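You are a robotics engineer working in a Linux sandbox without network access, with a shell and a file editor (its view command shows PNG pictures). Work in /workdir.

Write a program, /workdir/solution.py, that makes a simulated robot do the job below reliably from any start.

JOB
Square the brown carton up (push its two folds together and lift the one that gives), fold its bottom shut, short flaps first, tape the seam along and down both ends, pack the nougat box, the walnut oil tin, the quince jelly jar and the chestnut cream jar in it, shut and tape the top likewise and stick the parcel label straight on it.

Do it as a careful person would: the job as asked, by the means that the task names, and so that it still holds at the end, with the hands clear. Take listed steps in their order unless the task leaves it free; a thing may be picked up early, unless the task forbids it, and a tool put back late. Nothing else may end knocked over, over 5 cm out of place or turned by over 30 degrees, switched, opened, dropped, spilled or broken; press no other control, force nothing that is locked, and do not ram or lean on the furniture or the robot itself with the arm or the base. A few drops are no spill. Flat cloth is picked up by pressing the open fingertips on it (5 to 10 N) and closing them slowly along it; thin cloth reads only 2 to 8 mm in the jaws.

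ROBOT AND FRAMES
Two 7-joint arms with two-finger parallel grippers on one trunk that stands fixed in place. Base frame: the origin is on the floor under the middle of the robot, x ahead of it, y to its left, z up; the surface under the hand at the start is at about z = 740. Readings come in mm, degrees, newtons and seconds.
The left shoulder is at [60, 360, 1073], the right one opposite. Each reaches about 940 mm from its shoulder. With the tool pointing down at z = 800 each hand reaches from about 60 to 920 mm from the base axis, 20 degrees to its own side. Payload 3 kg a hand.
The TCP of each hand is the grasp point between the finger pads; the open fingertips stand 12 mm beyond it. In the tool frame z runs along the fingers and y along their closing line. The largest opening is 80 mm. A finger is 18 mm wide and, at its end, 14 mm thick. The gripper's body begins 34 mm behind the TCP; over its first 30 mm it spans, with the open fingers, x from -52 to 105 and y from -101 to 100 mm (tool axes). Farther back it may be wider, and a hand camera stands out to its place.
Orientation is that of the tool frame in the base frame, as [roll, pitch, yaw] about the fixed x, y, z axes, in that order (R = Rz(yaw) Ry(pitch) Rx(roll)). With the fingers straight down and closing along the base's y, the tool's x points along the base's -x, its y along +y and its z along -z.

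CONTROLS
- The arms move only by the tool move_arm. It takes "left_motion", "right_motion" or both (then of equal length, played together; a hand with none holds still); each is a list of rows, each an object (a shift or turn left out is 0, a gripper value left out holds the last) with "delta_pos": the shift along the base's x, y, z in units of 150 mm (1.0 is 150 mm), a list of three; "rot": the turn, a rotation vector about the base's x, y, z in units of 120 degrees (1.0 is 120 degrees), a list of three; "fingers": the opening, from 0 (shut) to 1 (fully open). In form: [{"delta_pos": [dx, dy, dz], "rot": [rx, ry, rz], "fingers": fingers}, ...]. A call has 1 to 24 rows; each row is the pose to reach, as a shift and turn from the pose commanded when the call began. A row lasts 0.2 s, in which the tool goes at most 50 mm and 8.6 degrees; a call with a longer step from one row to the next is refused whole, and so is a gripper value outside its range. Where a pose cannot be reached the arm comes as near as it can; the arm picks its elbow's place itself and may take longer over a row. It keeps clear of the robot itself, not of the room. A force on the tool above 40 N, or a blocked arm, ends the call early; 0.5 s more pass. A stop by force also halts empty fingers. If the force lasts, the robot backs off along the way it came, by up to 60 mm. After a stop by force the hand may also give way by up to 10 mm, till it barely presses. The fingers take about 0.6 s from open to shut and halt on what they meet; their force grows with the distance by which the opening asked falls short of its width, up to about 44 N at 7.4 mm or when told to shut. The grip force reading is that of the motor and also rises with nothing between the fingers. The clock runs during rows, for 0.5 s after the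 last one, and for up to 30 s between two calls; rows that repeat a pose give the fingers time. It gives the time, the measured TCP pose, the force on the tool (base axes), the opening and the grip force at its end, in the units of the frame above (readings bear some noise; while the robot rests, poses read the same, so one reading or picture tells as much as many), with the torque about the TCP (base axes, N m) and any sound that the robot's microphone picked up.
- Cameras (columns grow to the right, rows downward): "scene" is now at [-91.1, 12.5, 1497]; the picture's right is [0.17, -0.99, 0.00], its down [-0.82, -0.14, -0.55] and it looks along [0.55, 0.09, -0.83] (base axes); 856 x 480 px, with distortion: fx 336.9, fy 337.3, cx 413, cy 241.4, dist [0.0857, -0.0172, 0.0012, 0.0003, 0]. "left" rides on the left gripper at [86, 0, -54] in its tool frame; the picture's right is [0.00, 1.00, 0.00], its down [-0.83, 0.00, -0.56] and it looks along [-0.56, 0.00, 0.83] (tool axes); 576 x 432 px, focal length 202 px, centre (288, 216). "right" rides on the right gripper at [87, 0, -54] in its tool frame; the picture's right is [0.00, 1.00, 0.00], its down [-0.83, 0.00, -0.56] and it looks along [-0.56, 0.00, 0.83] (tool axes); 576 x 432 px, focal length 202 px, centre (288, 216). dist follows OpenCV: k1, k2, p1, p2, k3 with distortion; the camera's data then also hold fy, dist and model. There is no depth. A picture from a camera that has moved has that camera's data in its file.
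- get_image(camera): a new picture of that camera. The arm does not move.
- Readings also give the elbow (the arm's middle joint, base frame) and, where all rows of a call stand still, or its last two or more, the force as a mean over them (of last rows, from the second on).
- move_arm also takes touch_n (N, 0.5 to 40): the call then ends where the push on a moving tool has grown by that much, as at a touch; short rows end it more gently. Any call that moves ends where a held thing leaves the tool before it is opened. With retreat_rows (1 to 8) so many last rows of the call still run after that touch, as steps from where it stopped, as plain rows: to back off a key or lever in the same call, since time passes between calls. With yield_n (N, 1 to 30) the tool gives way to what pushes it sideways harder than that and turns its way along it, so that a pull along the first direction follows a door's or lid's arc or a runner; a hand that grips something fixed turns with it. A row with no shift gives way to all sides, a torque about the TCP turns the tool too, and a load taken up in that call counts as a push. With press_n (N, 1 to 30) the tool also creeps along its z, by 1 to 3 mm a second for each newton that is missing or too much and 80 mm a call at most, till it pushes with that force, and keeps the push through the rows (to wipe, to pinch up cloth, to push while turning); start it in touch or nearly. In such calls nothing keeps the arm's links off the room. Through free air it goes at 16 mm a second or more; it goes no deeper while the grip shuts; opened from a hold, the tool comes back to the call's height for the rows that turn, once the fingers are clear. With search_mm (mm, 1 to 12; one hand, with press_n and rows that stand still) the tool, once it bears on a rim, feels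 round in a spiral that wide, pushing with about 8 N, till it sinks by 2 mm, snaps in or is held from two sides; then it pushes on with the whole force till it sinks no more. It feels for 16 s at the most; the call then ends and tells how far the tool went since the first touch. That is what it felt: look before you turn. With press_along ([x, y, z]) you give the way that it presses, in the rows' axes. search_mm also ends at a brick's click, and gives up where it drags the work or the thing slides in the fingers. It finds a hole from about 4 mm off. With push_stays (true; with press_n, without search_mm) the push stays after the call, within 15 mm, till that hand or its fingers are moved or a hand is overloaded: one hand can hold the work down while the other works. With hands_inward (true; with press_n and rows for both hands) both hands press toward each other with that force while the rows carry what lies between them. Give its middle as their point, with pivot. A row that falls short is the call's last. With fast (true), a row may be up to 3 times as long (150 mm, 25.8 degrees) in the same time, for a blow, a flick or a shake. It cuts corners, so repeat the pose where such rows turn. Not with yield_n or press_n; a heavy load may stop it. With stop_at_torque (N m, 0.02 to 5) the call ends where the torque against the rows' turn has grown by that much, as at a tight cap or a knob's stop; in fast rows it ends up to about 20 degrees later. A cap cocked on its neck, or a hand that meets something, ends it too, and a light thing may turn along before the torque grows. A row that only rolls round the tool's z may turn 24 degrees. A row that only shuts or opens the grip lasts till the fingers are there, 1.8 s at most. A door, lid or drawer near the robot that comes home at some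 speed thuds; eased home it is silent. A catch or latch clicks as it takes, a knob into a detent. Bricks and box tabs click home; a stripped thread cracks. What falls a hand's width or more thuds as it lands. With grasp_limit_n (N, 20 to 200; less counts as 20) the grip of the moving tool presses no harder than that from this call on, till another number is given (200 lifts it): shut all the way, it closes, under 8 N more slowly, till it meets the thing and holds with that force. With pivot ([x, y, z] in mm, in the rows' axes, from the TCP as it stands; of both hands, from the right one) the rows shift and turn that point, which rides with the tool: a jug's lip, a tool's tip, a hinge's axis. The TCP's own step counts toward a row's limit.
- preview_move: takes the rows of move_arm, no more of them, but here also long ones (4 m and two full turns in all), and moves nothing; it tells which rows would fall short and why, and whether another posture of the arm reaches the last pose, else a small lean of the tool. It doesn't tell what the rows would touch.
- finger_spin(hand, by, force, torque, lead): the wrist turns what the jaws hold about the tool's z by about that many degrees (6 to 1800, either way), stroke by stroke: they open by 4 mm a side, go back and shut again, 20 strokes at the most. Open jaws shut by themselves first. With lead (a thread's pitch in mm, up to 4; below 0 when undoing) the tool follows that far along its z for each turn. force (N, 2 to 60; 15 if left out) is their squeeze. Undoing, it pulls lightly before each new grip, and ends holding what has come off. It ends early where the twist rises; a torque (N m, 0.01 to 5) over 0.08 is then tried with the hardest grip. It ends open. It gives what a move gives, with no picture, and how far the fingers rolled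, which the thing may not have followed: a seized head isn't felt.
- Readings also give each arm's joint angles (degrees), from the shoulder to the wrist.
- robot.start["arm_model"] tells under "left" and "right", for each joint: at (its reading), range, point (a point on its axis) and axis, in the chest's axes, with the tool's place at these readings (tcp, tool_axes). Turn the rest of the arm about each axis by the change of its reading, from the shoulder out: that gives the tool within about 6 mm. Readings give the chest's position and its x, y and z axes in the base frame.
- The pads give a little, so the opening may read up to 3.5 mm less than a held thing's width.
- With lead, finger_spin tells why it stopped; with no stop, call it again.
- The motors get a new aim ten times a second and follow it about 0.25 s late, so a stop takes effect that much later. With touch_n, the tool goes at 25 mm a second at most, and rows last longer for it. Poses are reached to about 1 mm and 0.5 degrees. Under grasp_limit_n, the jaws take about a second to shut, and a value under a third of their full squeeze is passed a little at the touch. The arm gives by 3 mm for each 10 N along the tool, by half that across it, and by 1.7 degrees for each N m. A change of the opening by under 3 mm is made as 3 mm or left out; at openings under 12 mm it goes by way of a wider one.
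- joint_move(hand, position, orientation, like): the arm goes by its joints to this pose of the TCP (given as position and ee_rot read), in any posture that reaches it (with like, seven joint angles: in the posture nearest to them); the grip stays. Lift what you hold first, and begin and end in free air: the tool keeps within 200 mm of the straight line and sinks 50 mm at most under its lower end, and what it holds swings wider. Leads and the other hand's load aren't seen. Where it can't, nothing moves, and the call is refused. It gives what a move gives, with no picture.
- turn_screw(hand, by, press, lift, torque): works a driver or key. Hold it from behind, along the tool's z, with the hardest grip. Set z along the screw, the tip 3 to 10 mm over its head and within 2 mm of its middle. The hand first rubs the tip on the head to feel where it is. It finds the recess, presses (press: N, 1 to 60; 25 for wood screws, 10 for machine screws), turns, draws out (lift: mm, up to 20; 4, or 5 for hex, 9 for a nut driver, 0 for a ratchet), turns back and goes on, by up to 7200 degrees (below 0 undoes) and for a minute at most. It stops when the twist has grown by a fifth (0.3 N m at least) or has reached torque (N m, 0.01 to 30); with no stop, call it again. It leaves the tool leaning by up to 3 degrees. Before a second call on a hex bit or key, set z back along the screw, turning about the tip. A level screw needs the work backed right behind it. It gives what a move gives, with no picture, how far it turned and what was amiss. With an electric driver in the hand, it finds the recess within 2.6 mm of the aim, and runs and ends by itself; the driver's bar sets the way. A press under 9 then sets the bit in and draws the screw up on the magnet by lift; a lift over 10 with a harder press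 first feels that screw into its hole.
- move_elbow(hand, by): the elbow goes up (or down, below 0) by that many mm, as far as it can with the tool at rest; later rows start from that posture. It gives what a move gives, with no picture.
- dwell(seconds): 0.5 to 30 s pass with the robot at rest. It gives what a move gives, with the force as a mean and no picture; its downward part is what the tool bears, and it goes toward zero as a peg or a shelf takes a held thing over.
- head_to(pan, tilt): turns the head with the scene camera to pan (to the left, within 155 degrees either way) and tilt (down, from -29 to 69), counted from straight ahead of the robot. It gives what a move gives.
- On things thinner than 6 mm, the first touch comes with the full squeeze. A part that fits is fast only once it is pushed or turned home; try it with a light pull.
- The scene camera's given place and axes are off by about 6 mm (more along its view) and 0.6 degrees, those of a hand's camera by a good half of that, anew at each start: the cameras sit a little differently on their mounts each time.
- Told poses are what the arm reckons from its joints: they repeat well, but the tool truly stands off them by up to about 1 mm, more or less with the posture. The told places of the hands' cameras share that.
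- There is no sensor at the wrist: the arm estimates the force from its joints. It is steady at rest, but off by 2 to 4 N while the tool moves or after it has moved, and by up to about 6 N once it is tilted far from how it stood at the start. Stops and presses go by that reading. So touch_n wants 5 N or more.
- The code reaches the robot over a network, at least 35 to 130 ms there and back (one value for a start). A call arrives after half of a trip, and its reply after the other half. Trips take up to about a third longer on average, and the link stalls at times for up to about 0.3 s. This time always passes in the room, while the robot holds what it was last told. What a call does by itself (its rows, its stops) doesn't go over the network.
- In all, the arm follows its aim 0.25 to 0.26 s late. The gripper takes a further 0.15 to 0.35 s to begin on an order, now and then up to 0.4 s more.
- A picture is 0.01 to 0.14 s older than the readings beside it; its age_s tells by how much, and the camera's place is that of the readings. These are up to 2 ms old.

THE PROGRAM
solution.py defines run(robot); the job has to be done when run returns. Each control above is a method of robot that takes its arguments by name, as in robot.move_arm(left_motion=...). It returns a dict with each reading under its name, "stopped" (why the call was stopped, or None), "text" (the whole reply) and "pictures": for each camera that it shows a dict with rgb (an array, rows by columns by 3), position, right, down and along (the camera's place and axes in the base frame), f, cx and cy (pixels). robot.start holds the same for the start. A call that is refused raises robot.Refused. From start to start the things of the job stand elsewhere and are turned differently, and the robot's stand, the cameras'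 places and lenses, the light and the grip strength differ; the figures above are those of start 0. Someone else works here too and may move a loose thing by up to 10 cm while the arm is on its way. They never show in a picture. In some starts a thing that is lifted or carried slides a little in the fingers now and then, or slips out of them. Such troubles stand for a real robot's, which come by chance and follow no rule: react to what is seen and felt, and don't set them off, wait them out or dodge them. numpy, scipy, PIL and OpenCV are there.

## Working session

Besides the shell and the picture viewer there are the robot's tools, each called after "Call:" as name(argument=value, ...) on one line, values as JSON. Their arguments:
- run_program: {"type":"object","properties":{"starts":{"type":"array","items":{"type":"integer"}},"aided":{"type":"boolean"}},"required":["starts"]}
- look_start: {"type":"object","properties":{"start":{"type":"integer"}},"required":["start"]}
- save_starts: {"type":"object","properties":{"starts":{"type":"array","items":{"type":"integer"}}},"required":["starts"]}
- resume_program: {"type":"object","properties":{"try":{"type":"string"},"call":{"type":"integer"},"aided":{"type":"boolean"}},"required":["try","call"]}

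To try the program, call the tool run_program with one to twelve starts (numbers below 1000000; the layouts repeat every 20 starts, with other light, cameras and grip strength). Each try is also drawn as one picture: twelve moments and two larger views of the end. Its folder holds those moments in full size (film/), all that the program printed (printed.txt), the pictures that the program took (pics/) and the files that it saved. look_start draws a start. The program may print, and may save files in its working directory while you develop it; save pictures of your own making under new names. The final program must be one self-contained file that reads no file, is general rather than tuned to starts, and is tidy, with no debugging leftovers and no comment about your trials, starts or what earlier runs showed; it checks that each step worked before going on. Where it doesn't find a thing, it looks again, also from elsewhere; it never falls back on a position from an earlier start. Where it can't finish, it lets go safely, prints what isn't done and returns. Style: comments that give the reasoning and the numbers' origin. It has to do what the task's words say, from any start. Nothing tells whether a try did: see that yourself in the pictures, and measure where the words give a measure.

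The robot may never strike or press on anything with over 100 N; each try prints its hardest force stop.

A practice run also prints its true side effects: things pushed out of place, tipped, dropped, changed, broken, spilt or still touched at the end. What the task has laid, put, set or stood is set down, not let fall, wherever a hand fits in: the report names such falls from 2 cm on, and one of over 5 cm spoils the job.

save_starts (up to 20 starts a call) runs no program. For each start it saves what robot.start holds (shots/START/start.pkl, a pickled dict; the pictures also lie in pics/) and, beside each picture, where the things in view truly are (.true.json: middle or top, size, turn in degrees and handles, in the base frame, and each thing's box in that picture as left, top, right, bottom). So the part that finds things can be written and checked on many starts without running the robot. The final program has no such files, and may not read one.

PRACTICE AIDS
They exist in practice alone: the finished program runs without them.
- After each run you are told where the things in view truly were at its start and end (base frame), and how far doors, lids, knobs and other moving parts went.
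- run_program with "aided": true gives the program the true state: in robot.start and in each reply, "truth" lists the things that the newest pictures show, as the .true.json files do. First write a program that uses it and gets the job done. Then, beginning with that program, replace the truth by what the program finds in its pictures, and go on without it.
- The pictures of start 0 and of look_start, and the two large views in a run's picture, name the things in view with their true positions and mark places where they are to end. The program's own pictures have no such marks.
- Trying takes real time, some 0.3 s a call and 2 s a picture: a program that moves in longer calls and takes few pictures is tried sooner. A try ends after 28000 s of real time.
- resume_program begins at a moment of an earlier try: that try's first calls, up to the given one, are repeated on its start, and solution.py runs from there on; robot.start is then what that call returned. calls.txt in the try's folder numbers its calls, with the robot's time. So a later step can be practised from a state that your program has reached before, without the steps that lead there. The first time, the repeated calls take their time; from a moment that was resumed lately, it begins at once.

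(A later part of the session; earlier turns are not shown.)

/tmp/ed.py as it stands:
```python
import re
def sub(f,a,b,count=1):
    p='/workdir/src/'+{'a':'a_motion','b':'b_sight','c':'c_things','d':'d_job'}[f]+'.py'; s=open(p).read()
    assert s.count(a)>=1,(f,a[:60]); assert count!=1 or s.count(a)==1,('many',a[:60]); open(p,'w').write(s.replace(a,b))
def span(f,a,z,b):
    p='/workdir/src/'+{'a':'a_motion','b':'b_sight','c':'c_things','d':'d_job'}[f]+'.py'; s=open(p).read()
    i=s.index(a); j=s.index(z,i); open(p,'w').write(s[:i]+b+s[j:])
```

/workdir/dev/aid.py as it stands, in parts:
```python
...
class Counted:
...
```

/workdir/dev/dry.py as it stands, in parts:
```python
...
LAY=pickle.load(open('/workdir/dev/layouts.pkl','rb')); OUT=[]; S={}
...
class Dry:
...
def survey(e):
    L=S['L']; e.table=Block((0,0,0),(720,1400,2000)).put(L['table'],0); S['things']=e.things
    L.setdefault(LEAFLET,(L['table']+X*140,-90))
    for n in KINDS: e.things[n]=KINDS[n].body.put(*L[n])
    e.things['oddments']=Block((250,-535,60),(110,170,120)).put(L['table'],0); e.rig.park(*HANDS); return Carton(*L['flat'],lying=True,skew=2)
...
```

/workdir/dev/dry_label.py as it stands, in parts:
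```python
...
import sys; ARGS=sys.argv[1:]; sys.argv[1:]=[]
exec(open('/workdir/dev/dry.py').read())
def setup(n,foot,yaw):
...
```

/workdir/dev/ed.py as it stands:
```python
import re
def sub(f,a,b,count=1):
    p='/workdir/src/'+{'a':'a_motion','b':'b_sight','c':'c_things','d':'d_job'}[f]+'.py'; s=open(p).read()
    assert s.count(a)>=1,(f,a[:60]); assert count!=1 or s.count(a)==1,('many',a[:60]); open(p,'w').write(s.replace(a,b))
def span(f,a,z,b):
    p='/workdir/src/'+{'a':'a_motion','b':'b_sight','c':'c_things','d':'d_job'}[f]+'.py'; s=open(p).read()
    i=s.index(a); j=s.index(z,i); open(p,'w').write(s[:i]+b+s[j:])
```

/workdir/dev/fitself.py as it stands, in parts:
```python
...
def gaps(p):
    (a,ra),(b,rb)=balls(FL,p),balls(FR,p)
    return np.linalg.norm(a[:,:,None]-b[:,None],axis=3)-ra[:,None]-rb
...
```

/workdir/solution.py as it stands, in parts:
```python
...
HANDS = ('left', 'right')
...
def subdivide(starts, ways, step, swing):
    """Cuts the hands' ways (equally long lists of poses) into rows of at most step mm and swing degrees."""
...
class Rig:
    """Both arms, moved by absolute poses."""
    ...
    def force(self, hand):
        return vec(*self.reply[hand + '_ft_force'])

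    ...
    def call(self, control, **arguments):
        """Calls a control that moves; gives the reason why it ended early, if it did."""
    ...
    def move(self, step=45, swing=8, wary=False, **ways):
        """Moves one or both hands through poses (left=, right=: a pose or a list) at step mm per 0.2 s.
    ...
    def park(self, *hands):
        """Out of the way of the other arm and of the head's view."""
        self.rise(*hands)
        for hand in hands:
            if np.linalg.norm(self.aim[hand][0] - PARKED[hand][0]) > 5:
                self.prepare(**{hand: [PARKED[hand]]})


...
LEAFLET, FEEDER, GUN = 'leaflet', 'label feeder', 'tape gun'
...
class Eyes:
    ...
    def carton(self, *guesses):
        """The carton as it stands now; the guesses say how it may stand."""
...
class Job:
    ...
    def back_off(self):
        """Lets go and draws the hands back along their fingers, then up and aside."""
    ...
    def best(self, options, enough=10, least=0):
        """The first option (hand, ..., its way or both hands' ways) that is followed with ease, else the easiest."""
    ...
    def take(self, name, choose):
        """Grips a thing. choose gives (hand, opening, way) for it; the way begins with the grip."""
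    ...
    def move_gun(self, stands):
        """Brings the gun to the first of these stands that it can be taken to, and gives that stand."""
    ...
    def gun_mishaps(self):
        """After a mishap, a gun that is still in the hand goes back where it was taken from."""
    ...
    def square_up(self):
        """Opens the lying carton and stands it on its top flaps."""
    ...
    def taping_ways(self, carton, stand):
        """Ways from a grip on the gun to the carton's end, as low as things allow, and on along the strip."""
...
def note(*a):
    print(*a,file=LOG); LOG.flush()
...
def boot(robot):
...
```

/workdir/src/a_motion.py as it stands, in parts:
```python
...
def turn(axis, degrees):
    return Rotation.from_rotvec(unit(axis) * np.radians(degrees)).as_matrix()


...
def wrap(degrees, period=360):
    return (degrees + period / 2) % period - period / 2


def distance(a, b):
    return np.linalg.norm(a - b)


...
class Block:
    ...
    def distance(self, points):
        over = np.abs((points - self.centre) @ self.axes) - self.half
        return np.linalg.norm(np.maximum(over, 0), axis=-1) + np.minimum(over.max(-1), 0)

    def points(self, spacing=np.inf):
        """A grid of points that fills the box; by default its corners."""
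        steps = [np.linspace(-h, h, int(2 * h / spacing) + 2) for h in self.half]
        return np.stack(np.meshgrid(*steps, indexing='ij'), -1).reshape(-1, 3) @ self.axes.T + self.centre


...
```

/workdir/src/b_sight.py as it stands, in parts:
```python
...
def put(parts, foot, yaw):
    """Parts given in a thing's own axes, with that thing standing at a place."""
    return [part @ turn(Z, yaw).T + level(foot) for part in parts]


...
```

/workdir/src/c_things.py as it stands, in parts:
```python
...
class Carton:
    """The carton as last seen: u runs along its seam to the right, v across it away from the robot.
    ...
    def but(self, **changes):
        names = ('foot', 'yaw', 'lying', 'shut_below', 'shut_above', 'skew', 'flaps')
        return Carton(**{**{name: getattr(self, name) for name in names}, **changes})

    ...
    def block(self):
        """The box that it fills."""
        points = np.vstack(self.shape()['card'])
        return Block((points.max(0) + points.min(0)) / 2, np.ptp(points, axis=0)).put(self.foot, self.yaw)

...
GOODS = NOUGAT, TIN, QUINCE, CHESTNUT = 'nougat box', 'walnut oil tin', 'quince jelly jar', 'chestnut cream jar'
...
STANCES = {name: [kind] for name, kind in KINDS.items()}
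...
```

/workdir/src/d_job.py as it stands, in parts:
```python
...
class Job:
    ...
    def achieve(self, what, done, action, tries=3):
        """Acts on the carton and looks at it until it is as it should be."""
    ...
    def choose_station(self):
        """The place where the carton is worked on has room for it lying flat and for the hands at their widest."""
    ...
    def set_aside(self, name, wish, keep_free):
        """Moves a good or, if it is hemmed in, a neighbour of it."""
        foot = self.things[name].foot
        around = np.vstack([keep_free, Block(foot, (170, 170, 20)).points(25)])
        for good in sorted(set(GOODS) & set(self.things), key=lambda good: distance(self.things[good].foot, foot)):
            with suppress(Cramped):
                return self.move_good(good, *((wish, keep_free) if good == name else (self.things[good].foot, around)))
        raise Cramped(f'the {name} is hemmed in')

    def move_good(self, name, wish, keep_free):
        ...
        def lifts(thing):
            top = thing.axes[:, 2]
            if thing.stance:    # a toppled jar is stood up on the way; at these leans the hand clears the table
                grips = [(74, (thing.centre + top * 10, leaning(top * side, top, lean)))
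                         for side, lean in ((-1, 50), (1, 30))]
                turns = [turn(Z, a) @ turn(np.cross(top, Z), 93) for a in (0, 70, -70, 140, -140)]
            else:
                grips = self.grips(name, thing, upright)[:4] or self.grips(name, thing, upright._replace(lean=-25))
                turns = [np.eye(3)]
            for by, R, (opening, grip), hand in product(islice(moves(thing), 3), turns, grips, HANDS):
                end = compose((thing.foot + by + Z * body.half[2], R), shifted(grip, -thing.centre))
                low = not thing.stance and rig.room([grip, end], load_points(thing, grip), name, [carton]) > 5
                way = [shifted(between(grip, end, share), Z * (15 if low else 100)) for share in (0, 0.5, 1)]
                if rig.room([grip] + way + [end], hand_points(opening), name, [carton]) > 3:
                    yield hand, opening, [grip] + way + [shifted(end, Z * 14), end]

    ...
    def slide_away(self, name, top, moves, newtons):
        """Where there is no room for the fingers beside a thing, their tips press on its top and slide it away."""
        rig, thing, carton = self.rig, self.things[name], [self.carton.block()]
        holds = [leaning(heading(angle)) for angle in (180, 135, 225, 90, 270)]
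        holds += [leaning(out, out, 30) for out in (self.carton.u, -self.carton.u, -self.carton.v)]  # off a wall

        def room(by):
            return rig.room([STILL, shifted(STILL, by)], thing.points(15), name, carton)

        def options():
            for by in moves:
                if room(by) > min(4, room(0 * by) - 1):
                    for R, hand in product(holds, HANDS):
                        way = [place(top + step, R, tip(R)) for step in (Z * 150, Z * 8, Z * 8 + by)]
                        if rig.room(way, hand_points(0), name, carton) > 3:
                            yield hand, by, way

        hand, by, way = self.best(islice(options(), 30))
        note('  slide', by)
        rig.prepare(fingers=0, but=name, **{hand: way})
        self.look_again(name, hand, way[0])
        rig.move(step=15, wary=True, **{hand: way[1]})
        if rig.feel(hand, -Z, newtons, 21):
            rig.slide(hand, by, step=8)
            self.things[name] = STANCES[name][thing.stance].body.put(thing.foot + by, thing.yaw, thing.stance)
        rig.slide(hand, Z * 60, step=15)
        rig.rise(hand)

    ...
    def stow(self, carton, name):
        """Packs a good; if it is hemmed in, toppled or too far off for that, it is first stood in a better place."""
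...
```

```bash
cd /workdir; sed -i 's/leaning(out, out, 30) for out in/leaning(out, out, 40) for out in/; s/upright._replace(lean=-25)/upright._replace(lean=-35)/' src/d_job.py; dev/rs; sed -n '90,200p' dev/dry.py | cut -c1-220
```

```text
        x=T[i:i+1]; m=np.degrees(np.minimum(x-arm.limits[:,0],arm.limits[:,1]-x))[0]; m[3]=min(m[3]+8,(np.degrees(x[0,3])-33)/2)
        e0=arm.ease(x,None)[1][0]; e1=arm.ease(x,o)[1][0]
        t={'j%d'%(m.argmin()+1):m.min(),'miss':40-20*arm.solve(prev[i:i+1],p,2)[1][0],'jump':55-np.degrees(np.abs(x-prev[i]).max())}
        if e0<m.min()-.01: t['room']=e0
        if e1<min(e0,m.min())-.01: t['other']=e1
        n=min(t,key=t.get); terms[i]=(t[n],n)
    i=next(i for i in terms if terms[i][0]<=max(0,min(v[0] for v in terms.values()))+.01)
    return '%s %.0f row %d/%d at %s q %s'%(terms[i][1],ease[k],i,len(rows),rows[i][0].round(),np.degrees(T[i]).round())
_prep=Rig.prepare
def prep(rig,fingers=None,loaded=False,but=None,**ways):
    if os.environ.get('WHY'):
        rig.rise(*ways); rows=rig.rows_for(ways); C=rig.choices(rows,loaded)
        for h,p in C.items():
            if not p or p[0][0]<(6 if caller()==os.environ['WHY'] else 3): len([o for o in OUT if 'WHY' in o])<3 and OUT.append('\n   WHY %s %s %s\n'%(caller(),h,why(rig,h,rows[h],rig.arms['right'].obstacle(C['right'][0]
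    return _prep(rig,fingers,loaded,but,**ways)
Rig.prepare=prep
def feel(rig,hand,d,n,far,stride=0): rig.slide(hand,d*far*.7); return far*.7
Rig.feel=feel
search=lambda *a:(np.zeros(3),0,1-S['drawn'] if a[3]==10 else S['label'])
save_job=lambda j,k:S.update(job=j); tr=gun_truth=good_truth=label_truth=lambda *a:None
for n in map(int,sys.argv[1:]):
    S.update(L=LAY[n],tape={1:0,-1:0},label=0,drawn=0,things={}); OUT.clear(); d=Dry(n); t=time.time(); run(d)
    sys.stdout.write('%d (%.0fs): %s | HITS %s\n'%(n,time.time()-t,'; '.join(dict.fromkeys(OUT)),d.hits)); sys.stdout.flush()
    if os.environ.get('EXT'): sys.stdout.write(str({k:np.round(v) for k,v in S['ext'].items()})+'\n')
```

```bash
cd /workdir; cat > dev/drybeside.py <<'E'
"""goods dropped beside the open carton: can they be packed? drybeside.py seed count"""
exec(open('/workdir/dev/dry.py').read().split('for n in map(int')[0])
rng=np.random.default_rng(int(sys.argv[1]))
for it in range(int(sys.argv[2])):
    n=int(rng.integers(20)); S.update(L=LAY[n],tape={1:0,-1:0},label=0,drawn=0,things={}); OUT.clear(); d=Dry(n); t=time.time()
    r=Counted(d); r.first=d.start; job=Job(r); S['job']=job; job.survey(); job.choose_station()
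    c=job.carton=Carton(job.station,-90+rng.normal(0,3),False,shut_below=True,flaps=(-46,-2,-47,-2))
    k=int(rng.integers(4)); name=GOODS[k]
    for g in GOODS[:k]: del job.things[g]
    while True:
        st=int(k>1 and rng.random()<.4); th=STANCES[name][st].body.put(c.foot-c.u*rng.uniform(120,190)+c.v*rng.uniform(-130,130),rng.uniform(-180,180),st)
        gap=c.but(shut_above=True).block().distance(th.points(10)).min()
        if gap>1 and job.eyes.table.distance(th.foot)<-30 and all(o.distance(th.points(10)).min()>1 for m,o in job.things.items() if m!=name): break
    job.things[name]=th; OUT.clear(); d.hits.clear()
    try: job.achieve('pack',lambda c:name not in job.things,lambda c:job.stow(c,name),tries=5); res='ok'
    except Trouble as e: res='FAIL'
    sys.stdout.write('%s L%d %s st%d gap %.0f at %s yaw %.0f (%.0fs): %s %s\n'%(res,n,name[:6],st,gap,(turn(Z,-c.yaw)@(th.foot-c.foot))[:2].round(),wrap(th.yaw-c.yaw),time.time()-t,'; '.join(o.strip() for o in dict.fromkeys(OUT) if 'best' not in o)[:150],d.hits or '')); sys.stdout.flush()
E
export OMP_NUM_THREADS=1; (timeout 560 python3 dev/drybeside.py 1 14 > /tmp/d1 2>&1 & timeout 560 python3 dev/drybeside.py 2 14 > /tmp/d2 2>&1; wait); cat /tmp/d1 /tmp/d2 | cut -c1-220
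```

```text
FAIL L9 quince st1 gap 36 at [-186.  -49.] yaw 60 (20s): aside quince jelly jar; aside chestnut cream jar 
FAIL L5 chestn st1 gap 29 at [-175.  -51.] yaw 72 (16s): aside chestnut cream jar; TROUBLE pack the chestnut cream jar is hemmed in 
ok L19 nougat st0 gap 41 at [-187.   58.] yaw 106 (14s): aside nougat box; slide [-57.  94.] {'slide_away/noug': -7}
ok L18 walnut st0 gap 44 at [-188.    4.] yaw -49 (7s): aside walnut oil tin 
ok L8 quince st0 gap 54 at [-184. -120.] yaw 101 (9s):  
FAIL L17 walnut st0 gap 22 at [-165.   92.] yaw 123 (16s): aside walnut oil tin; aside chestnut cream jar 
FAIL L16 walnut st0 gap 15 at [-156.    3.] yaw -176 (23s): aside walnut oil tin; aside chestnut cream jar; aside quince jelly jar 
ok L1 nougat st0 gap 6 at [-168.   75.] yaw -23 (13s): aside nougat box; slide [-78.  30.] {'slide_away/noug': -7, 'slide_away/waln': -8, 'slide_away/labe': 2}
ok L11 chestn st1 gap 35 at [-180.   94.] yaw -133 (13s): aside chestnut cream jar 
ok L6 walnut st0 gap 36 at [-178.  -57.] yaw -12 (6s): aside walnut oil tin 
ok L13 quince st0 gap 42 at [-178.  100.] yaw 145 (8s):  
ok L5 nougat st0 gap 18 at [-178.  -87.] yaw 44 (12s): aside nougat box; slide [66. 63.] {'slide_away/noug': -7}
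ok L15 walnut st0 gap 22 at [-164.  -31.] yaw 170 (11s): aside walnut oil tin 
FAIL L10 quince st0 gap 17 at [-164.   81.] yaw 35 (23s): aside quince jelly jar; aside chestnut cream jar 
FAIL L16 walnut st0 gap 49 at [-177. -106.] yaw 128 (23s): aside walnut oil tin; aside quince jelly jar 
ok L16 quince st0 gap 41 at [-188.   48.] yaw 52 (11s):  
FAIL L0 nougat st0 gap 6 at [-156.  102.] yaw -173 (119s): aside nougat box; aside quince jelly jar 
FAIL L19 walnut st0 gap 10 at [-153.   50.] yaw -54 (24s): aside walnut oil tin; aside quince jelly jar 
ok L9 nougat st0 gap 21 at [-182.   47.] yaw -147 (6s): aside nougat box 
ok L11 quince st0 gap 26 at [-162.   94.] yaw 67 (10s): aside quince jelly jar 
ok L9 chestn st0 gap 9 at [-155.   50.] yaw 27 (8s): aside chestnut cream jar 
ok L15 quince st0 gap 36 at [-178.  -30.] yaw -103 (9s):  
ok L15 quince st0 gap 40 at [-186.   65.] yaw 116 (9s):  
ok L17 quince st1 gap 14 at [-141.  111.] yaw -167 (12s): aside quince jelly jar 
FAIL L1 nougat st0 gap 2 at [-124.  125.] yaw 73 (118s): aside nougat box; aside walnut oil tin 
ok L5 walnut st0 gap 11 at [-147.  -35.] yaw 100 (13s): aside walnut oil tin 
ok L12 nougat st0 gap 8 at [-163.  -56.] yaw -121 (12s): aside nougat box; slide [98. 76.] {'slide_away/noug': -7}
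FAIL L9 chestn st1 gap 12 at [-159.   70.] yaw -69 (12s): aside chestnut cream jar; TROUBLE pack the chestnut cream jar is hemmed in 
```

```bash
cd /workdir; cat > /tmp/e.py <<'E'
exec(open('/workdir/dev/ed.py').read())
sub('d','''        for good in sorted(set(GOODS) & set(self.things), key=lambda good: distance(self.things[good].foot, foot)):
            with suppress(Cramped):
''','''        gaps = {good: distance(self.things[good].foot, foot) for good in GOODS if good in self.things}
        for good in sorted((good for good in gaps if gaps[good] < 200), key=gaps.get):
            with suppress(Cramped):
''')
E
python3 /tmp/e.py; cat dev/t_flip.py; echo ----; cat dev/t_fall.py; echo ---; cat dev/t_edge.py
```

```text
def run(robot):
    global on_gun
    try:
        job,_=boot(robot); real=on_gun; stand=job.gun_stand
        job.rig.park("left"); job.things[GUN].stance=1; job.eyes.spot=lambda *a,**k:True
        on_gun=lambda s,g:real(s,(g[0]*(1,-1,1),g[1])); SQUEEZE[GUN,0]=(0,22)
        job.turn_gun_over([(stand[0],stand[1]-25)])
        on_gun=real; del SQUEEZE[GUN,0]; del job.eyes.spot; job.eyes.lost.add(GUN)
        job.eyes.overview(stand[0],200)
        job.move_gun([stand]); gun_note(job.rig,'end')
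    except Exception: note(traceback.format_exc()[-900:])
----
def drop(job,name,rng):
    rig=job.rig; up=PACKING[name]._replace(lean=0) if name!=TIN else PACKING[name]
    def ch(thing):
        return job.best((hand,o,[g,at_height(g,1000),shifted(at_height(g,1000),-Y*60)]) for hand in HANDS for o,g in job.grips(name,thing,PACKING[name])[:4])
    rig.park(*HANDS); hand,o,way=job.take(name,ch); h=rng.choice([90,140,190])
    rig.move(step=30,**{hand:shifted(way[0],Z*h)}); d=heading(rng.uniform(-130,-60))
    rig.call('move_arm',**{hand+'_motion':[{'delta_pos':list(d*30*(k+1)/150),**({'fingers':1} if k==0 else {})} for k in range(4)]}); rig.aim[hand]=rig.pose(hand)
    rig.call('dwell',seconds=3); job.eyes.overview(way[0][0],200); g=KNOWN[name]
    note('FELL',name,h,'from',way[0][0][:2].round(),g['centre'],g['yaw'],g['tilt'],g['foot_top_z'],'#%d'%rig.robot.n)
    job.things[name]=KINDS[name].body.put(g['centre'],g['yaw'])
    job.eyes.glance('left',level(vec(*g['centre']),900),-X)
def run(robot):
    job,_=boot(robot); job.carton=job.eyes.survey(); job.gun_home=job.things[GUN]; job.gun_stand=(job.gun_home.foot,job.gun_home.yaw); job.station=vec(500,-250,740)
    rng=np.random.default_rng(int(abs(job.carton.foot[0]*100)))
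    for name in GOODS[::-1]+GOODS:
        try:
            if name in KNOWN and KNOWN[name].get('seen'): continue
            if name not in DONE: drop(job,name,rng); DONE.add(name)
        except Trouble as e: note('no drop',name,e); job.back_off()
        except Exception: note(traceback.format_exc()[-500:])
    save_job(job,5)
DONE=set()
---
def run(robot):
    try:
        job,_=boot(robot); job.eyes.lost.add(GUN); job.move_gun([job.gun_stand]); gun_note(job.rig,'end')
    except Exception: note(traceback.format_exc()[-900:])
```

```bash
cd /workdir; cat > dev/t_gundrop.py <<'E'

# ---- practice: drops the gun on its way to the carton, again and again
_feel=Rig.feel
def feel(rig,hand,d,*a,**k):
    f0=rig.force(hand); r=_feel(rig,hand,d,*a,**k); note('  feel #%d'%rig.robot.n,f0.round(),rig.force(hand).round(),r,rig.aim[hand][0].round()); return r
Rig.feel=feel
def run(robot):
    try:
        job,_=boot(robot); job.survey(); job.square_up(); rig=job.rig
        rng=np.random.default_rng(int(abs(job.carton.foot[0]*1000))); c=job.carton.but(yaw=-60,shut_above=True)
        while rig.robot.n<620:
            job.gun_tries=iter(range(12)); rig.park(*HANDS); ok=False
            with job.gun_mishaps():
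                way=job.take(GUN,lambda gun:job.best(job.taping_ways(c,(gun.foot,gun.yaw))))[2]
                rig.move(right=way[1],step=8); rows=subdivide(rig.aim,{'right':way[2:4]},20,6)['right']; k=int(len(rows)*rng.uniform(.35,.9))
                rig.move(right=rows[:k],step=21,swing=6.5); rig.call('move_arm',right_motion=[{'fingers':1}]); rig.call('dwell',seconds=1.5); ok=True
            job.eyes.lost.add(GUN); job.back_off(); n=rig.robot.n; job.carton=job.eyes.carton(job.carton); g=KNOWN['red tape gun']
            note('DROP',ok and (k,len(rows),rows[k][0].round()),'->',g['centre'],g['yaw'],g['tilt'],'#%d'%n)
            job.move_gun([job.gun_stand]); g=KNOWN['red tape gun']; note('RECOVERED in',rig.robot.n-n,g['tilt'])
    except Trouble as e: note('GAVE UP',e)
    except Exception: note(traceback.format_exc()[-900:])
E
dev/rs cap=1000; cat dev/t_gundrop.py >> solution.py
```

```text
(no output)
```

Call:
run_program(starts=[75,72,73,83,84,85,86,87,88,89,90,99], aided=true)

```text
start 75: the program ran to its end; ended at 1430 s after 718 calls; force stops 0; side effects: none; picture: runs/109_start75/film.png
truly, at the start (base frame, mm): brown carton middle [488.0, -181.0, 742.0], turned -96.0 degrees; nougat box middle [538.0, 51.0, 757.0], turned -99.0 degrees; brown carton inside top [444.0, -176.0, 818.0], turned -96.0 degrees; walnut oil tin middle [598.0, 160.0, 773.0], turned -86.0 degrees; quince jelly jar middle [450.0, 1.0, 771.0], turned -47.0 degrees; chestnut cream jar middle [445.0, 171.0, 771.0], turned 69.0 degrees; parcel label middle [646.0, 21.0, 815.0], turned -65.0 degrees; brown carton back wall middle [472.0, -330.0, 751.0], turned to 178.0 degrees (shut 90.0, open 0.0); brown carton back bottom flap middle [384.0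, -320.0, 751.0], turned to 0.0 degrees (shut 90.0, open 0.0); brown carton back top flap middle [561.0, -339.0, 751.0], turned to 0.0 degrees (shut 90.0, open 0.0); brown carton front bottom flap middle [400.0, -171.0, 742.0], turned to 0.0 degrees (shut 90.0, open 0.0); brown carton left wall middle [492.0, -146.0, 748.0], turned to 2.0 degrees (shut 90.0, open 0.0); brown carton left bottom flap middle [408.0, -137.0, 748.0], turned to 0.0 degrees (shut 90.0, open 0.0); brown carton front top flap middle [577.0, -190.0, 742.0], turned to 0.0 degrees (shut 90.0, open 0.0); brown carton left top flap middle [577.0, -155.0, 748.0], turned to 0.0 degrees (shut 90.0, open 0.0); label feeder middle [680.0, 37.0, 777.0], turned -65.0 degrees
truly, at the end (base frame, mm): brown carton middle [415.0, -199.0, 866.0], turned -92.0 degrees; nougat box middle [538.0, 268.0, 757.0], turned -99.0 degrees; brown carton inside top [492.0, -202.0, 911.0], turned -92.0 degrees; walnut oil tin middle [598.0, 160.0, 773.0], turned -86.0 degrees; quince jelly jar middle [432.0, 260.0, 771.0], turned -44.0 degrees; chestnut cream jar middle [445.0, 171.0, 771.0], turned 69.0 degrees; parcel label middle [646.0, 21.0, 815.0], turned -65.0 degrees; red tape gun middle [501.0, -699.0, 769.0], turned -165.0 degrees; brown carton right bottom flap middle [487.0, -313.0, 951.0], turned to -0.0 degrees (shut 90.0, open 0.0); brown carton right wall middle [487.0, -313.0, 866.0], turned to 90.6 degrees (shut 90.0, open 0.0)
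truly, parts that move: brown carton back wall turns from 90 (shut) to 0 (open) degrees: 178 at the start, 48.2 to 178 on the way, 89.4 at the end; brown carton back bottom flap turns from 90 (shut) to 0 (open) degrees: 0 at the start, 0 to 0 on the way, 0 at the end; brown carton back top flap turns from 90 (shut) to 0 (open) degrees: 0 at the start, 0 to 0 on the way, 0 at the end; brown carton front bottom flap turns from 90 (shut) to 0 (open) degrees: 0 at the start, 0 to 0 on the way, 0 at the end; brown carton left wall turns from 90 (shut) to 0 (open) degrees: 2 at the start, 2 to 131.8 on the way, 90.6 at the end; brown carton left bottom flap turns from 90 (shut) to 0 (open) degrees: 0 at the start, 0 to 0 on the way, 0 at the end; brown carton front top flap turns from 90 (shut) to 0 (open) degrees: 0 at the start, 0 to 0 on the way, 0 at the end; brown carton left top flap turns from 90 (shut) to 0 (open) degrees: 0 at the start, 0 to 0.4 on the way, 0.4 at the end
While working with the tape gun: stopped in row 3 (right hand): the held thing left the tool; the commanded pose is now the measured one
While working with the tape gun: stopped in row 4 (right hand): the held thing left the tool; the commanded pose is now the measured one
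While working with the tape gun: stopped in row 9 (right hand): the held thing left the tool; the commanded pose is now the measured one
While working with the tape gun: stopped in row 9 (right hand): the held thing left the tool; the commanded pose is now the measured one
While working with the tape gun: the tape gun is not where it seemed to be
While working with the tape gun: the tape gun is not where it seemed to be
While working with the tape gun: the tape gun is not where it seemed to be
While working with the tape gun: the tape gun is not where it seemed to be
While working with the tape gun: the tape gun is not where it seemed to be
While working with the tape gun: the tape gun is not where it seemed to be

start 72: the program ran to its end; ended at 1330 s after 633 calls; force stops 0; side effects: none; picture: runs/109_start72/film.png
truly, at the start (base frame, mm): brown carton middle [356.0, -67.0, 742.0], turned -91.0 degrees; nougat box middle [301.0, 184.0, 757.0], turned 35.0 degrees; brown carton inside top [312.0, -66.0, 818.0], turned -91.0 degrees; walnut oil tin middle [491.0, 358.0, 773.0], turned 97.0 degrees; quince jelly jar middle [284.0, 272.0, 771.0], turned -173.0 degrees; chestnut cream jar middle [343.0, 407.0, 771.0], turned -53.0 degrees; parcel label middle [393.0, 175.0, 815.0], turned -95.0 degrees; brown carton left top flap middle [442.0, -33.0, 748.0], turned to 0.0 degrees (shut 90.0, open 0.0); brown carton left wall middle [357.0, -32.0, 748.0], turned to 2.0 degrees (shut 90.0, open 0.0); brown carton front top flap middle [445.0, -68.0, 742.0], turned to 0.0 degrees (shut 90.0, open 0.0); brown carton left bottom flap middle [272.0, -31.0, 748.0], turned to 0.0 degrees (shut 90.0, open 0.0); label feeder middle [431.0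, 171.0, 777.0], turned -95.0 degrees; brown carton front bottom flap middle [267.0, -66.0, 742.0], turned to 0.0 degrees (shut 90.0, open 0.0); brown carton back top flap middle [444.0, -218.0, 751.0], turned to 0.0 degrees (shut 90.0, open 0.0); brown carton back wall middle [355.0, -217.0, 751.0], turned to 178.0 degrees (shut 90.0, open 0.0); brown carton back bottom flap middle [266.0, -216.0, 751.0], turned to 0.0 degrees (shut 90.0, open 0.0)
truly, at the end (base frame, mm): brown carton middle [425.0, -240.0, 866.0], turned -89.0 degrees; nougat box middle [301.0, 184.0, 757.0], turned 35.0 degrees; brown carton inside top [502.0, -239.0, 911.0], turned -89.0 degrees; walnut oil tin middle [491.0, 358.0, 773.0], turned 97.0 degrees; quince jelly jar middle [284.0, 272.0, 771.0], turned -173.0 degrees; chestnut cream jar middle [343.0, 407.0, 771.0], turned -53.0 degrees; parcel label middle [393.0, 175.0, 815.0], turned -95.0 degrees; brown carton right bottom flap middle [503.0, -352.0, 951.0], turned to -0.0 degrees (shut 90.0, open 0.0); brown carton right wall middle [503.0, -352.0, 866.0], turned to 89.2 degrees (shut 90.0, open 0.0); brown carton front bottom flap middle [425.0, -240.0, 955.0], turned to 0.0 degrees (shut 90.0, open 0.0); red tape gun middle [678.0, -710.0, 789.0], turned 154.0 degrees
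truly, parts that move: brown carton left top flap turns from 90 (shut) to 0 (open) degrees: 0 at the start, 0 to 0 on the way, 0 at the end; brown carton left wall turns from 90 (shut) to 0 (open) degrees: 2 at the start, 2 to 132 on the way, 89.2 at the end; brown carton front top flap turns from 90 (shut) to 0 (open) degrees: 0 at the start, 0 to 0.1 on the way, 0.1 at the end; brown carton left bottom flap turns from 90 (shut) to 0 (open) degrees: 0 at the start, 0 to 0 on the way, 0 at the end; brown carton front bottom flap turns from 90 (shut) to 0 (open) degrees: 0 at the start, 0 to 0 on the way, 0 at the end; brown carton back top flap turns from 90 (shut) to 0 (open) degrees: 0 at the start, 0 to 0 on the way, 0 at the end; brown carton back wall turns from 90 (shut) to 0 (open) degrees: 178 at the start, 48 to 178 on the way, 90.8 at the end; brown carton back bottom flap turns from 90 (shut) to 0 (open) degrees: 0 at the start, 0 to 0 on the way, 0 at the end
While working with the tape gun: stopped in row 8 (right hand): the held thing left the tool; the commanded pose is now the measured one
While working with the tape gun: neither arm finds a way
While working with the tape gun: neither arm finds a way
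While working with the tape gun: neither arm finds a way
While working with the tape gun: neither arm finds a way
While working with the tape gun: neither arm finds a way
While working with the tape gun: neither arm finds a way
While working with the tape gun: neither arm finds a way
While working with the tape gun: neither arm finds a way
While working with the tape gun: neither arm finds a way
While working with the tape gun: neither arm finds a way
While working with the tape gun: neither arm finds a way
While working with the tape gun: neither arm finds a way

start 73: the program ran to its end; ended at 1411 s after 645 calls; force stops 0; side effects: none; picture: runs/109_start73/film.png
truly, at the start (base frame, mm): brown carton middle [505.0, -144.0, 742.0], turned -99.0 degrees; nougat box middle [505.0, 42.0, 757.0], turned -88.0 degrees; brown carton inside top [461.0, -137.0, 818.0], turned -99.0 degrees; walnut oil tin middle [653.0, 49.0, 773.0], turned -62.0 degrees; quince jelly jar middle [424.0, 49.0, 771.0], turned -25.0 degrees; chestnut cream jar middle [472.0, 179.0, 771.0], turned -13.0 degrees; parcel label middle [598.0, 186.0, 815.0], turned -77.0 degrees; label feeder middle [635.0, 194.0, 777.0], turned -77.0 degrees; brown carton back wall middle [481.0, -292.0, 751.0], turned to 178.0 degrees (shut 90.0, open 0.0); brown carton back bottom flap middle [393.0, -278.0, 751.0], turned to 0.0 degrees (shut 90.0, open 0.0); brown carton back top flap middle [569.0, -306.0, 751.0], turned to 0.0 degrees (shut 90.0, open 0.0); brown carton front bottom flap middle [417.0, -130.0, 742.0], turned to 0.0 degrees (shut 90.0, open 0.0); brown carton left wall middle [510.0, -109.0, 748.0], turned to 2.0 degrees (shut 90.0, open 0.0); brown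 carton left bottom flap middle [426.0, -96.0, 748.0], turned to 0.0 degrees (shut 90.0, open 0.0); brown carton front top flap middle [592.0, -158.0, 742.0], turned to 0.0 degrees (shut 90.0, open 0.0); brown carton left top flap middle [594.0, -122.0, 748.0], turned to 0.0 degrees (shut 90.0, open 0.0)
truly, at the end (base frame, mm): brown carton middle [423.0, -197.0, 866.0], turned -92.0 degrees; nougat box middle [464.0, 282.0, 757.0], turned -88.0 degrees; brown carton inside top [500.0, -199.0, 911.0], turned -92.0 degrees; walnut oil tin middle [653.0, 49.0, 773.0], turned -62.0 degrees; quince jelly jar middle [565.0, 307.0, 771.0], turned -26.0 degrees; chestnut cream jar middle [472.0, 179.0, 771.0], turned -13.0 degrees; parcel label middle [598.0, 186.0, 815.0], turned -77.0 degrees; red tape gun middle [495.0, -702.0, 769.0], turned -164.0 degrees; brown carton right bottom flap middle [496.0, -311.0, 951.0], turned to -0.0 degrees (shut 90.0, open 0.0)
truly, parts that move: brown carton back wall turns from 90 (shut) to 0 (open) degrees: 178 at the start, 48 to 178 on the way, 90.3 at the end; brown carton back bottom flap turns from 90 (shut) to 0 (open) degrees: 0 at the start, 0 to 0 on the way, 0 at the end; brown carton back top flap turns from 90 (shut) to 0 (open) degrees: 0 at the start, 0 to 0 on the way, 0 at the end; brown carton front bottom flap turns from 90 (shut) to 0 (open) degrees: 0 at the start, 0 to 0 on the way, 0 at the end; brown carton left wall turns from 90 (shut) to 0 (open) degrees: 2 at the start, 2 to 132 on the way, 89.7 at the end; brown carton left bottom flap turns from 90 (shut) to 0 (open) degrees: 0 at the start, 0 to 0 on the way, 0 at the end; brown carton front top flap turns from 90 (shut) to 0 (open) degrees: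 0 at the start, 0 to 0.9 on the way, 0.9 at the end; brown carton left top flap turns from 90 (shut) to 0 (open) degrees: 0 at the start, 0 to 0 on the way, 0 at the end

start 83: the program ran to its end; ended at 1454 s after 717 calls; force stops 2, the hardest at 40 N; side effects: none; picture: runs/109_start83/film.png
truly, at the start (base frame, mm): brown carton middle [559.0, -110.0, 742.0], turned -111.0 degrees; nougat box middle [510.0, 194.0, 757.0], turned 128.0 degrees; brown carton inside top [518.0, -94.0, 818.0], turned -111.0 degrees; walnut oil tin middle [547.0, 72.0, 773.0], turned -87.0 degrees; quince jelly jar middle [422.0, 58.0, 771.0], turned -117.0 degrees; chestnut cream jar middle [396.0, 141.0, 771.0], turned -4.0 degrees; parcel label middle [637.0, 147.0, 815.0], turned -115.0 degrees; label feeder middle [672.0, 131.0, 777.0], turned -115.0 degrees; brown carton back top flap middle [587.0, -282.0, 751.0], turned to 0.0 degrees (shut 90.0, open 0.0); brown carton front top flap middle [642.0, -143.0, 742.0], turned to 0.0 degrees (shut 90.0, open 0.0); brown carton back wall middle [504.0, -250.0, 751.0], turned to 178.0 degrees (shut 90.0, open 0.0); brown carton left top flap middle [651.0, -108.0, 748.0], turned to 0.0 degrees (shut 90.0, open 0.0); brown carton left wall middle [572.0, -77.0, 748.0], turned to 2.0 degrees (shut 90.0, open 0.0); brown carton back bottom flap middle [422.0, -217.0, 751.0], turned to 0.0 degrees (shut 90.0, open 0.0); leaflet middle [946.0, -172.0, 873.0], turned -93.0 degrees; red tape gun middle [581.0, -508.0, 769.0], turned 2.0 degrees
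truly, at the end (base frame, mm): brown carton middle [440.0, -288.0, 866.0], turned -91.0 degrees; nougat box middle [510.0, 194.0, 757.0], turned 128.0 degrees; brown carton inside top [517.0, -289.0, 911.0], turned -91.0 degrees; walnut oil tin middle [547.0, 72.0, 773.0], turned -87.0 degrees; quince jelly jar middle [422.0, 58.0, 771.0], turned -117.0 degrees; chestnut cream jar middle [396.0, 141.0, 771.0], turned -4.0 degrees; parcel label middle [637.0, 147.0, 815.0], turned -115.0 degrees; red tape gun middle [507.0, -781.0, 769.0], turned -165.0 degrees; brown carton right bottom flap middle [515.0, -408.0, 951.0], turned to 0.0 degrees (shut 90.0, open 0.0); brown carton right wall middle [516.0, -408.0, 866.0], turned to 84.4 degrees (shut 90.0, open 0.0)
truly, parts that move: brown carton back top flap turns from 90 (shut) to 0 (open) degrees: 0 at the start, 0 to 0.8 on the way, 0.3 at the end; brown carton front top flap turns from 90 (shut) to 0 (open) degrees: 0 at the start, 0 to 0.2 on the way, 0.2 at the end; brown carton back wall turns from 90 (shut) to 0 (open) degrees: 178 at the start, 47.6 to 178 on the way, 95.6 at the end; brown carton left top flap turns from 90 (shut) to 0 (open) degrees: 0 at the start, 0 to 0 on the way, 0 at the end; brown carton left wall turns from 90 (shut) to 0 (open) degrees: 2 at the start, 2 to 132.4 on the way, 89.7 at the end; brown carton back bottom flap turns from 90 (shut) to 0 (open) degrees: 0 at the start, 0 to 0 on the way, 0 at the end; brown carton front bottom flap turns from 90 (shut) to 0 (open) degrees: 0 at the start, -22.2 to 0 on the way, -13.5 at the end; brown carton right wall turns from 90 (shut) to 0 (open) degrees: 2 at the start, 2 to 132.4 on the way, 84.4 at the end
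While working with the tape gun: stopped in row 6 (right hand): the held thing left the tool; the commanded pose is now the measured one
While working with the tape gun: the tape gun is not as it seemed
While working with the tape gun: stopped in row 8 (right hand): the force on the tool passed its limit at 40 N (the readings are from after the stop); the commanded pose is now the measured one
While working with the tape gun: stopped in row 3 (left hand): the arm was blocked (arm near the other arm); the commanded pose is now the measured one

start 84: the program ran to its end; ended at 1715 s after 718 calls; force stops 0; side effects: none; picture: runs/109_start84/film.png
truly, at the start (base frame, mm): brown carton middle [385.0, -75.0, 742.0], turned -90.0 degrees; nougat box middle [411.0, 174.0, 757.0], turned -61.0 degrees; brown carton inside top [340.0, -75.0, 818.0], turned -90.0 degrees; walnut oil tin middle [371.0, 79.0, 773.0], turned -101.0 degrees; quince jelly jar middle [264.0, 184.0, 771.0], turned 156.0 degrees; chestnut cream jar middle [355.0, 313.0, 771.0], turned -39.0 degrees; parcel label middle [493.0, 160.0, 815.0], turned -90.0 degrees; leaflet middle [734.0, -150.0, 873.0], turned -90.0 degrees; brown carton back top flap middle [474.0, -225.0, 751.0], turned to 0.0 degrees (shut 90.0, open 0.0); brown carton front top flap middle [474.0, -75.0, 742.0], turned to 0.0 degrees (shut 90.0, open 0.0); brown carton left top flap middle [470.0, -40.0, 748.0], turned to 0.0 degrees (shut 90.0, open 0.0); label feeder middle [531.0, 160.0, 777.0], turned -90.0 degrees; brown carton back wall middle [385.0, -225.0, 751.0], turned to 178.0 degrees (shut 90.0, open 0.0); brown carton left wall middle [385.0, -40.0, 748.0], turned to 2.0 degrees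 (shut 90.0, open 0.0); brown carton back bottom flap middle [296.0, -225.0, 751.0], turned to 0.0 degrees (shut 90.0, open 0.0); brown carton front bottom flap middle [296.0, -75.0, 742.0], turned to 0.0 degrees (shut 90.0, open 0.0)
truly, at the end (base frame, mm): brown carton middle [404.0, -252.0, 866.0], turned -89.0 degrees; nougat box middle [411.0, 174.0, 757.0], turned -61.0 degrees; brown carton inside top [481.0, -250.0, 911.0], turned -89.0 degrees; walnut oil tin middle [371.0, 79.0, 773.0], turned -101.0 degrees; quince jelly jar middle [264.0, 184.0, 771.0], turned 156.0 degrees; chestnut cream jar middle [355.0, 313.0, 771.0], turned -39.0 degrees; parcel label middle [493.0, 160.0, 815.0], turned -90.0 degrees; brown carton right bottom flap middle [483.0, -362.0, 951.0], turned to -0.0 degrees (shut 90.0, open 0.0); brown carton right wall middle [483.0, -362.0, 866.0], turned to 89.6 degrees (shut 90.0, open 0.0); brown carton front bottom flap middle [404.0, -252.0, 955.0], turned to 0.0 degrees (shut 90.0, open 0.0); red tape gun middle [576.0, -491.0, 767.0], turned 159.0 degrees; brown carton back bottom flap middle [558.0, -250.0, 955.0], turned to 0.0 degrees (shut 90.0, open 0.0); brown carton right top flap middle [483.0, -362.0, 782.0], turned to -0.0 degrees (shut 90.0, open 0.0)
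truly, parts that move: brown carton back top flap turns from 90 (shut) to 0 (open) degrees: 0 at the start, 0 to 0 on the way, 0 at the end; brown carton front top flap turns from 90 (shut) to 0 (open) degrees: 0 at the start, 0 to 0 on the way, 0 at the end; brown carton left top flap turns from 90 (shut) to 0 (open) degrees: 0 at the start, 0 to 0 on the way, 0 at the end; brown carton back wall turns from 90 (shut) to 0 (open) degrees: 178 at the start, 47.6 to 178 on the way, 90.4 at the end; brown carton left wall turns from 90 (shut) to 0 (open) degrees: 2 at the start, 2 to 132.4 on the way, 89.6 at the end; brown carton back bottom flap turns from 90 (shut) to 0 (open) degrees: 0 at the start, 0 to 0 on the way, 0 at the end; brown carton front bottom flap turns from 90 (shut) to 0 (open) degrees: 0 at the start, 0 to 0 on the way, 0 at the end; brown carton right wall turns from 90 (shut) to 0 (open) degrees: 2 at the start, 2 to 132.4 on the way, 89.6 at the end
While working with the tape gun: stopped in row 11 (right hand): the held thing left the tool; the commanded pose is now the measured one
While working with the tape gun: the tape gun is not where it seemed to be
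While working with the tape gun: the tape gun is not where it seemed to be
While working with the tape gun: the tape gun is not where it seemed to be
While working with the tape gun: the tape gun is not where it seemed to be
While working with the tape gun: the tape gun is not where it seemed to be
While working with the tape gun: the tape gun is not where it seemed to be
While working with the tape gun: the tape gun is not where it seemed to be
While working with the tape gun: the tape gun is not where it seemed to be
While working with the tape gun: the tape gun is not where it seemed to be
While working with the tape gun: the tape gun is not where it seemed to be
While working with the tape gun: the tape gun is not where it seemed to be
While working with the tape gun: the tape gun is not where it seemed to be

start 85: the program ran to its end; ended at 1187 s after 642 calls; force stops 3, the hardest at 40 N; side effects: none; picture: runs/109_start85/film.png
truly, at the start (base frame, mm): nougat box middle [380.0, 33.0, 757.0], turned 178.0 degrees; brown carton inside top [345.0, -246.0, 818.0], turned -78.0 degrees; walnut oil tin middle [429.0, -63.0, 773.0], turned 1.0 degrees; quince jelly jar middle [284.0, 11.0, 771.0], turned -72.0 degrees; chestnut cream jar middle [342.0, 148.0, 771.0], turned 40.0 degrees; parcel label middle [542.0, 18.0, 815.0], turned -68.0 degrees; label feeder middle [577.0, 32.0, 777.0], turned -68.0 degrees; brown carton back top flap middle [506.0, -365.0, 751.0], turned to 0.0 degrees (shut 90.0, open 0.0); brown carton back wall middle [420.0, -383.0, 751.0], turned to 178.0 degrees (shut 90.0, open 0.0); leaflet middle [717.0, -340.0, 873.0], turned -93.0 degrees; red tape gun middle [427.0, -587.0, 769.0], turned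 25.0 degrees; brown carton back bottom flap middle [333.0, -401.0, 751.0], turned to 0.0 degrees (shut 90.0, open 0.0); brown carton front top flap middle [475.0, -218.0, 742.0], turned to 0.0 degrees (shut 90.0, open 0.0); brown carton left top flap middle [464.0, -184.0, 748.0], turned to 0.0 degrees (shut 90.0, open 0.0); brown carton left wall middle [381.0, -202.0, 748.0], turned to 2.0 degrees (shut 90.0, open 0.0); brown carton front bottom flap middle [302.0, -255.0, 742.0], turned to 0.0 degrees (shut 90.0, open 0.0)
truly, at the end (base frame, mm): brown carton middle [384.0, -315.0, 866.0], turned -90.0 degrees; nougat box middle [380.0, 33.0, 757.0], turned 178.0 degrees; brown carton inside top [461.0, -315.0, 911.0], turned -90.0 degrees; walnut oil tin middle [348.0, -64.0, 773.0], turned 1.0 degrees; quince jelly jar middle [284.0, 11.0, 771.0], turned -72.0 degrees; chestnut cream jar middle [342.0, 148.0, 771.0], turned 40.0 degrees; parcel label middle [542.0, 18.0, 815.0], turned -68.0 degrees; red tape gun middle [406.0, -884.0, 769.0], turned -165.0 degrees
truly, parts that move: brown carton back top flap turns from 90 (shut) to 0 (open) degrees: 0 at the start, -1.2 to 2.8 on the way, 0.5 at the end; brown carton back wall turns from 90 (shut) to 0 (open) degrees: 178 at the start, 48.4 to 178 on the way, 100.3 at the end; brown carton back bottom flap turns from 90 (shut) to 0 (open) degrees: 0 at the start, -2.9 to 0 on the way, -1.9 at the end; brown carton front top flap turns from 90 (shut) to 0 (open) degrees: 0 at the start, -0.7 to 5.9 on the way, 1.4 at the end; brown carton left top flap turns from 90 (shut) to 0 (open) degrees: 0 at the start, 0 to 0 on the way, -0 at the end; brown carton left wall turns from 90 (shut) to 0 (open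) degrees: 2 at the start, 2 to 131.6 on the way, 79.7 at the end; brown carton front bottom flap turns from 90 (shut) to 0 (open) degrees: 0 at the start, 0 to 0 on the way, 0 at the end; brown carton left bottom flap turns from 90 (shut) to 0 (open) degrees: 0 at the start, -0.2 to 0 on the way, -0.2 at the end
While working with the tape gun: stopped in row 1 (right hand): the force on the tool passed its limit at 40 N (the readings are from after the stop); the commanded pose is now the measured one
While working with the tape gun: stopped in row 14 (right hand): the force on the tool passed its limit at 40 N (the readings are from after the stop); the commanded pose is now the measured one
While working with the tape gun: stopped in row 12 (right hand): the arm was blocked (forearm on something outside); the commanded pose is now the measured one

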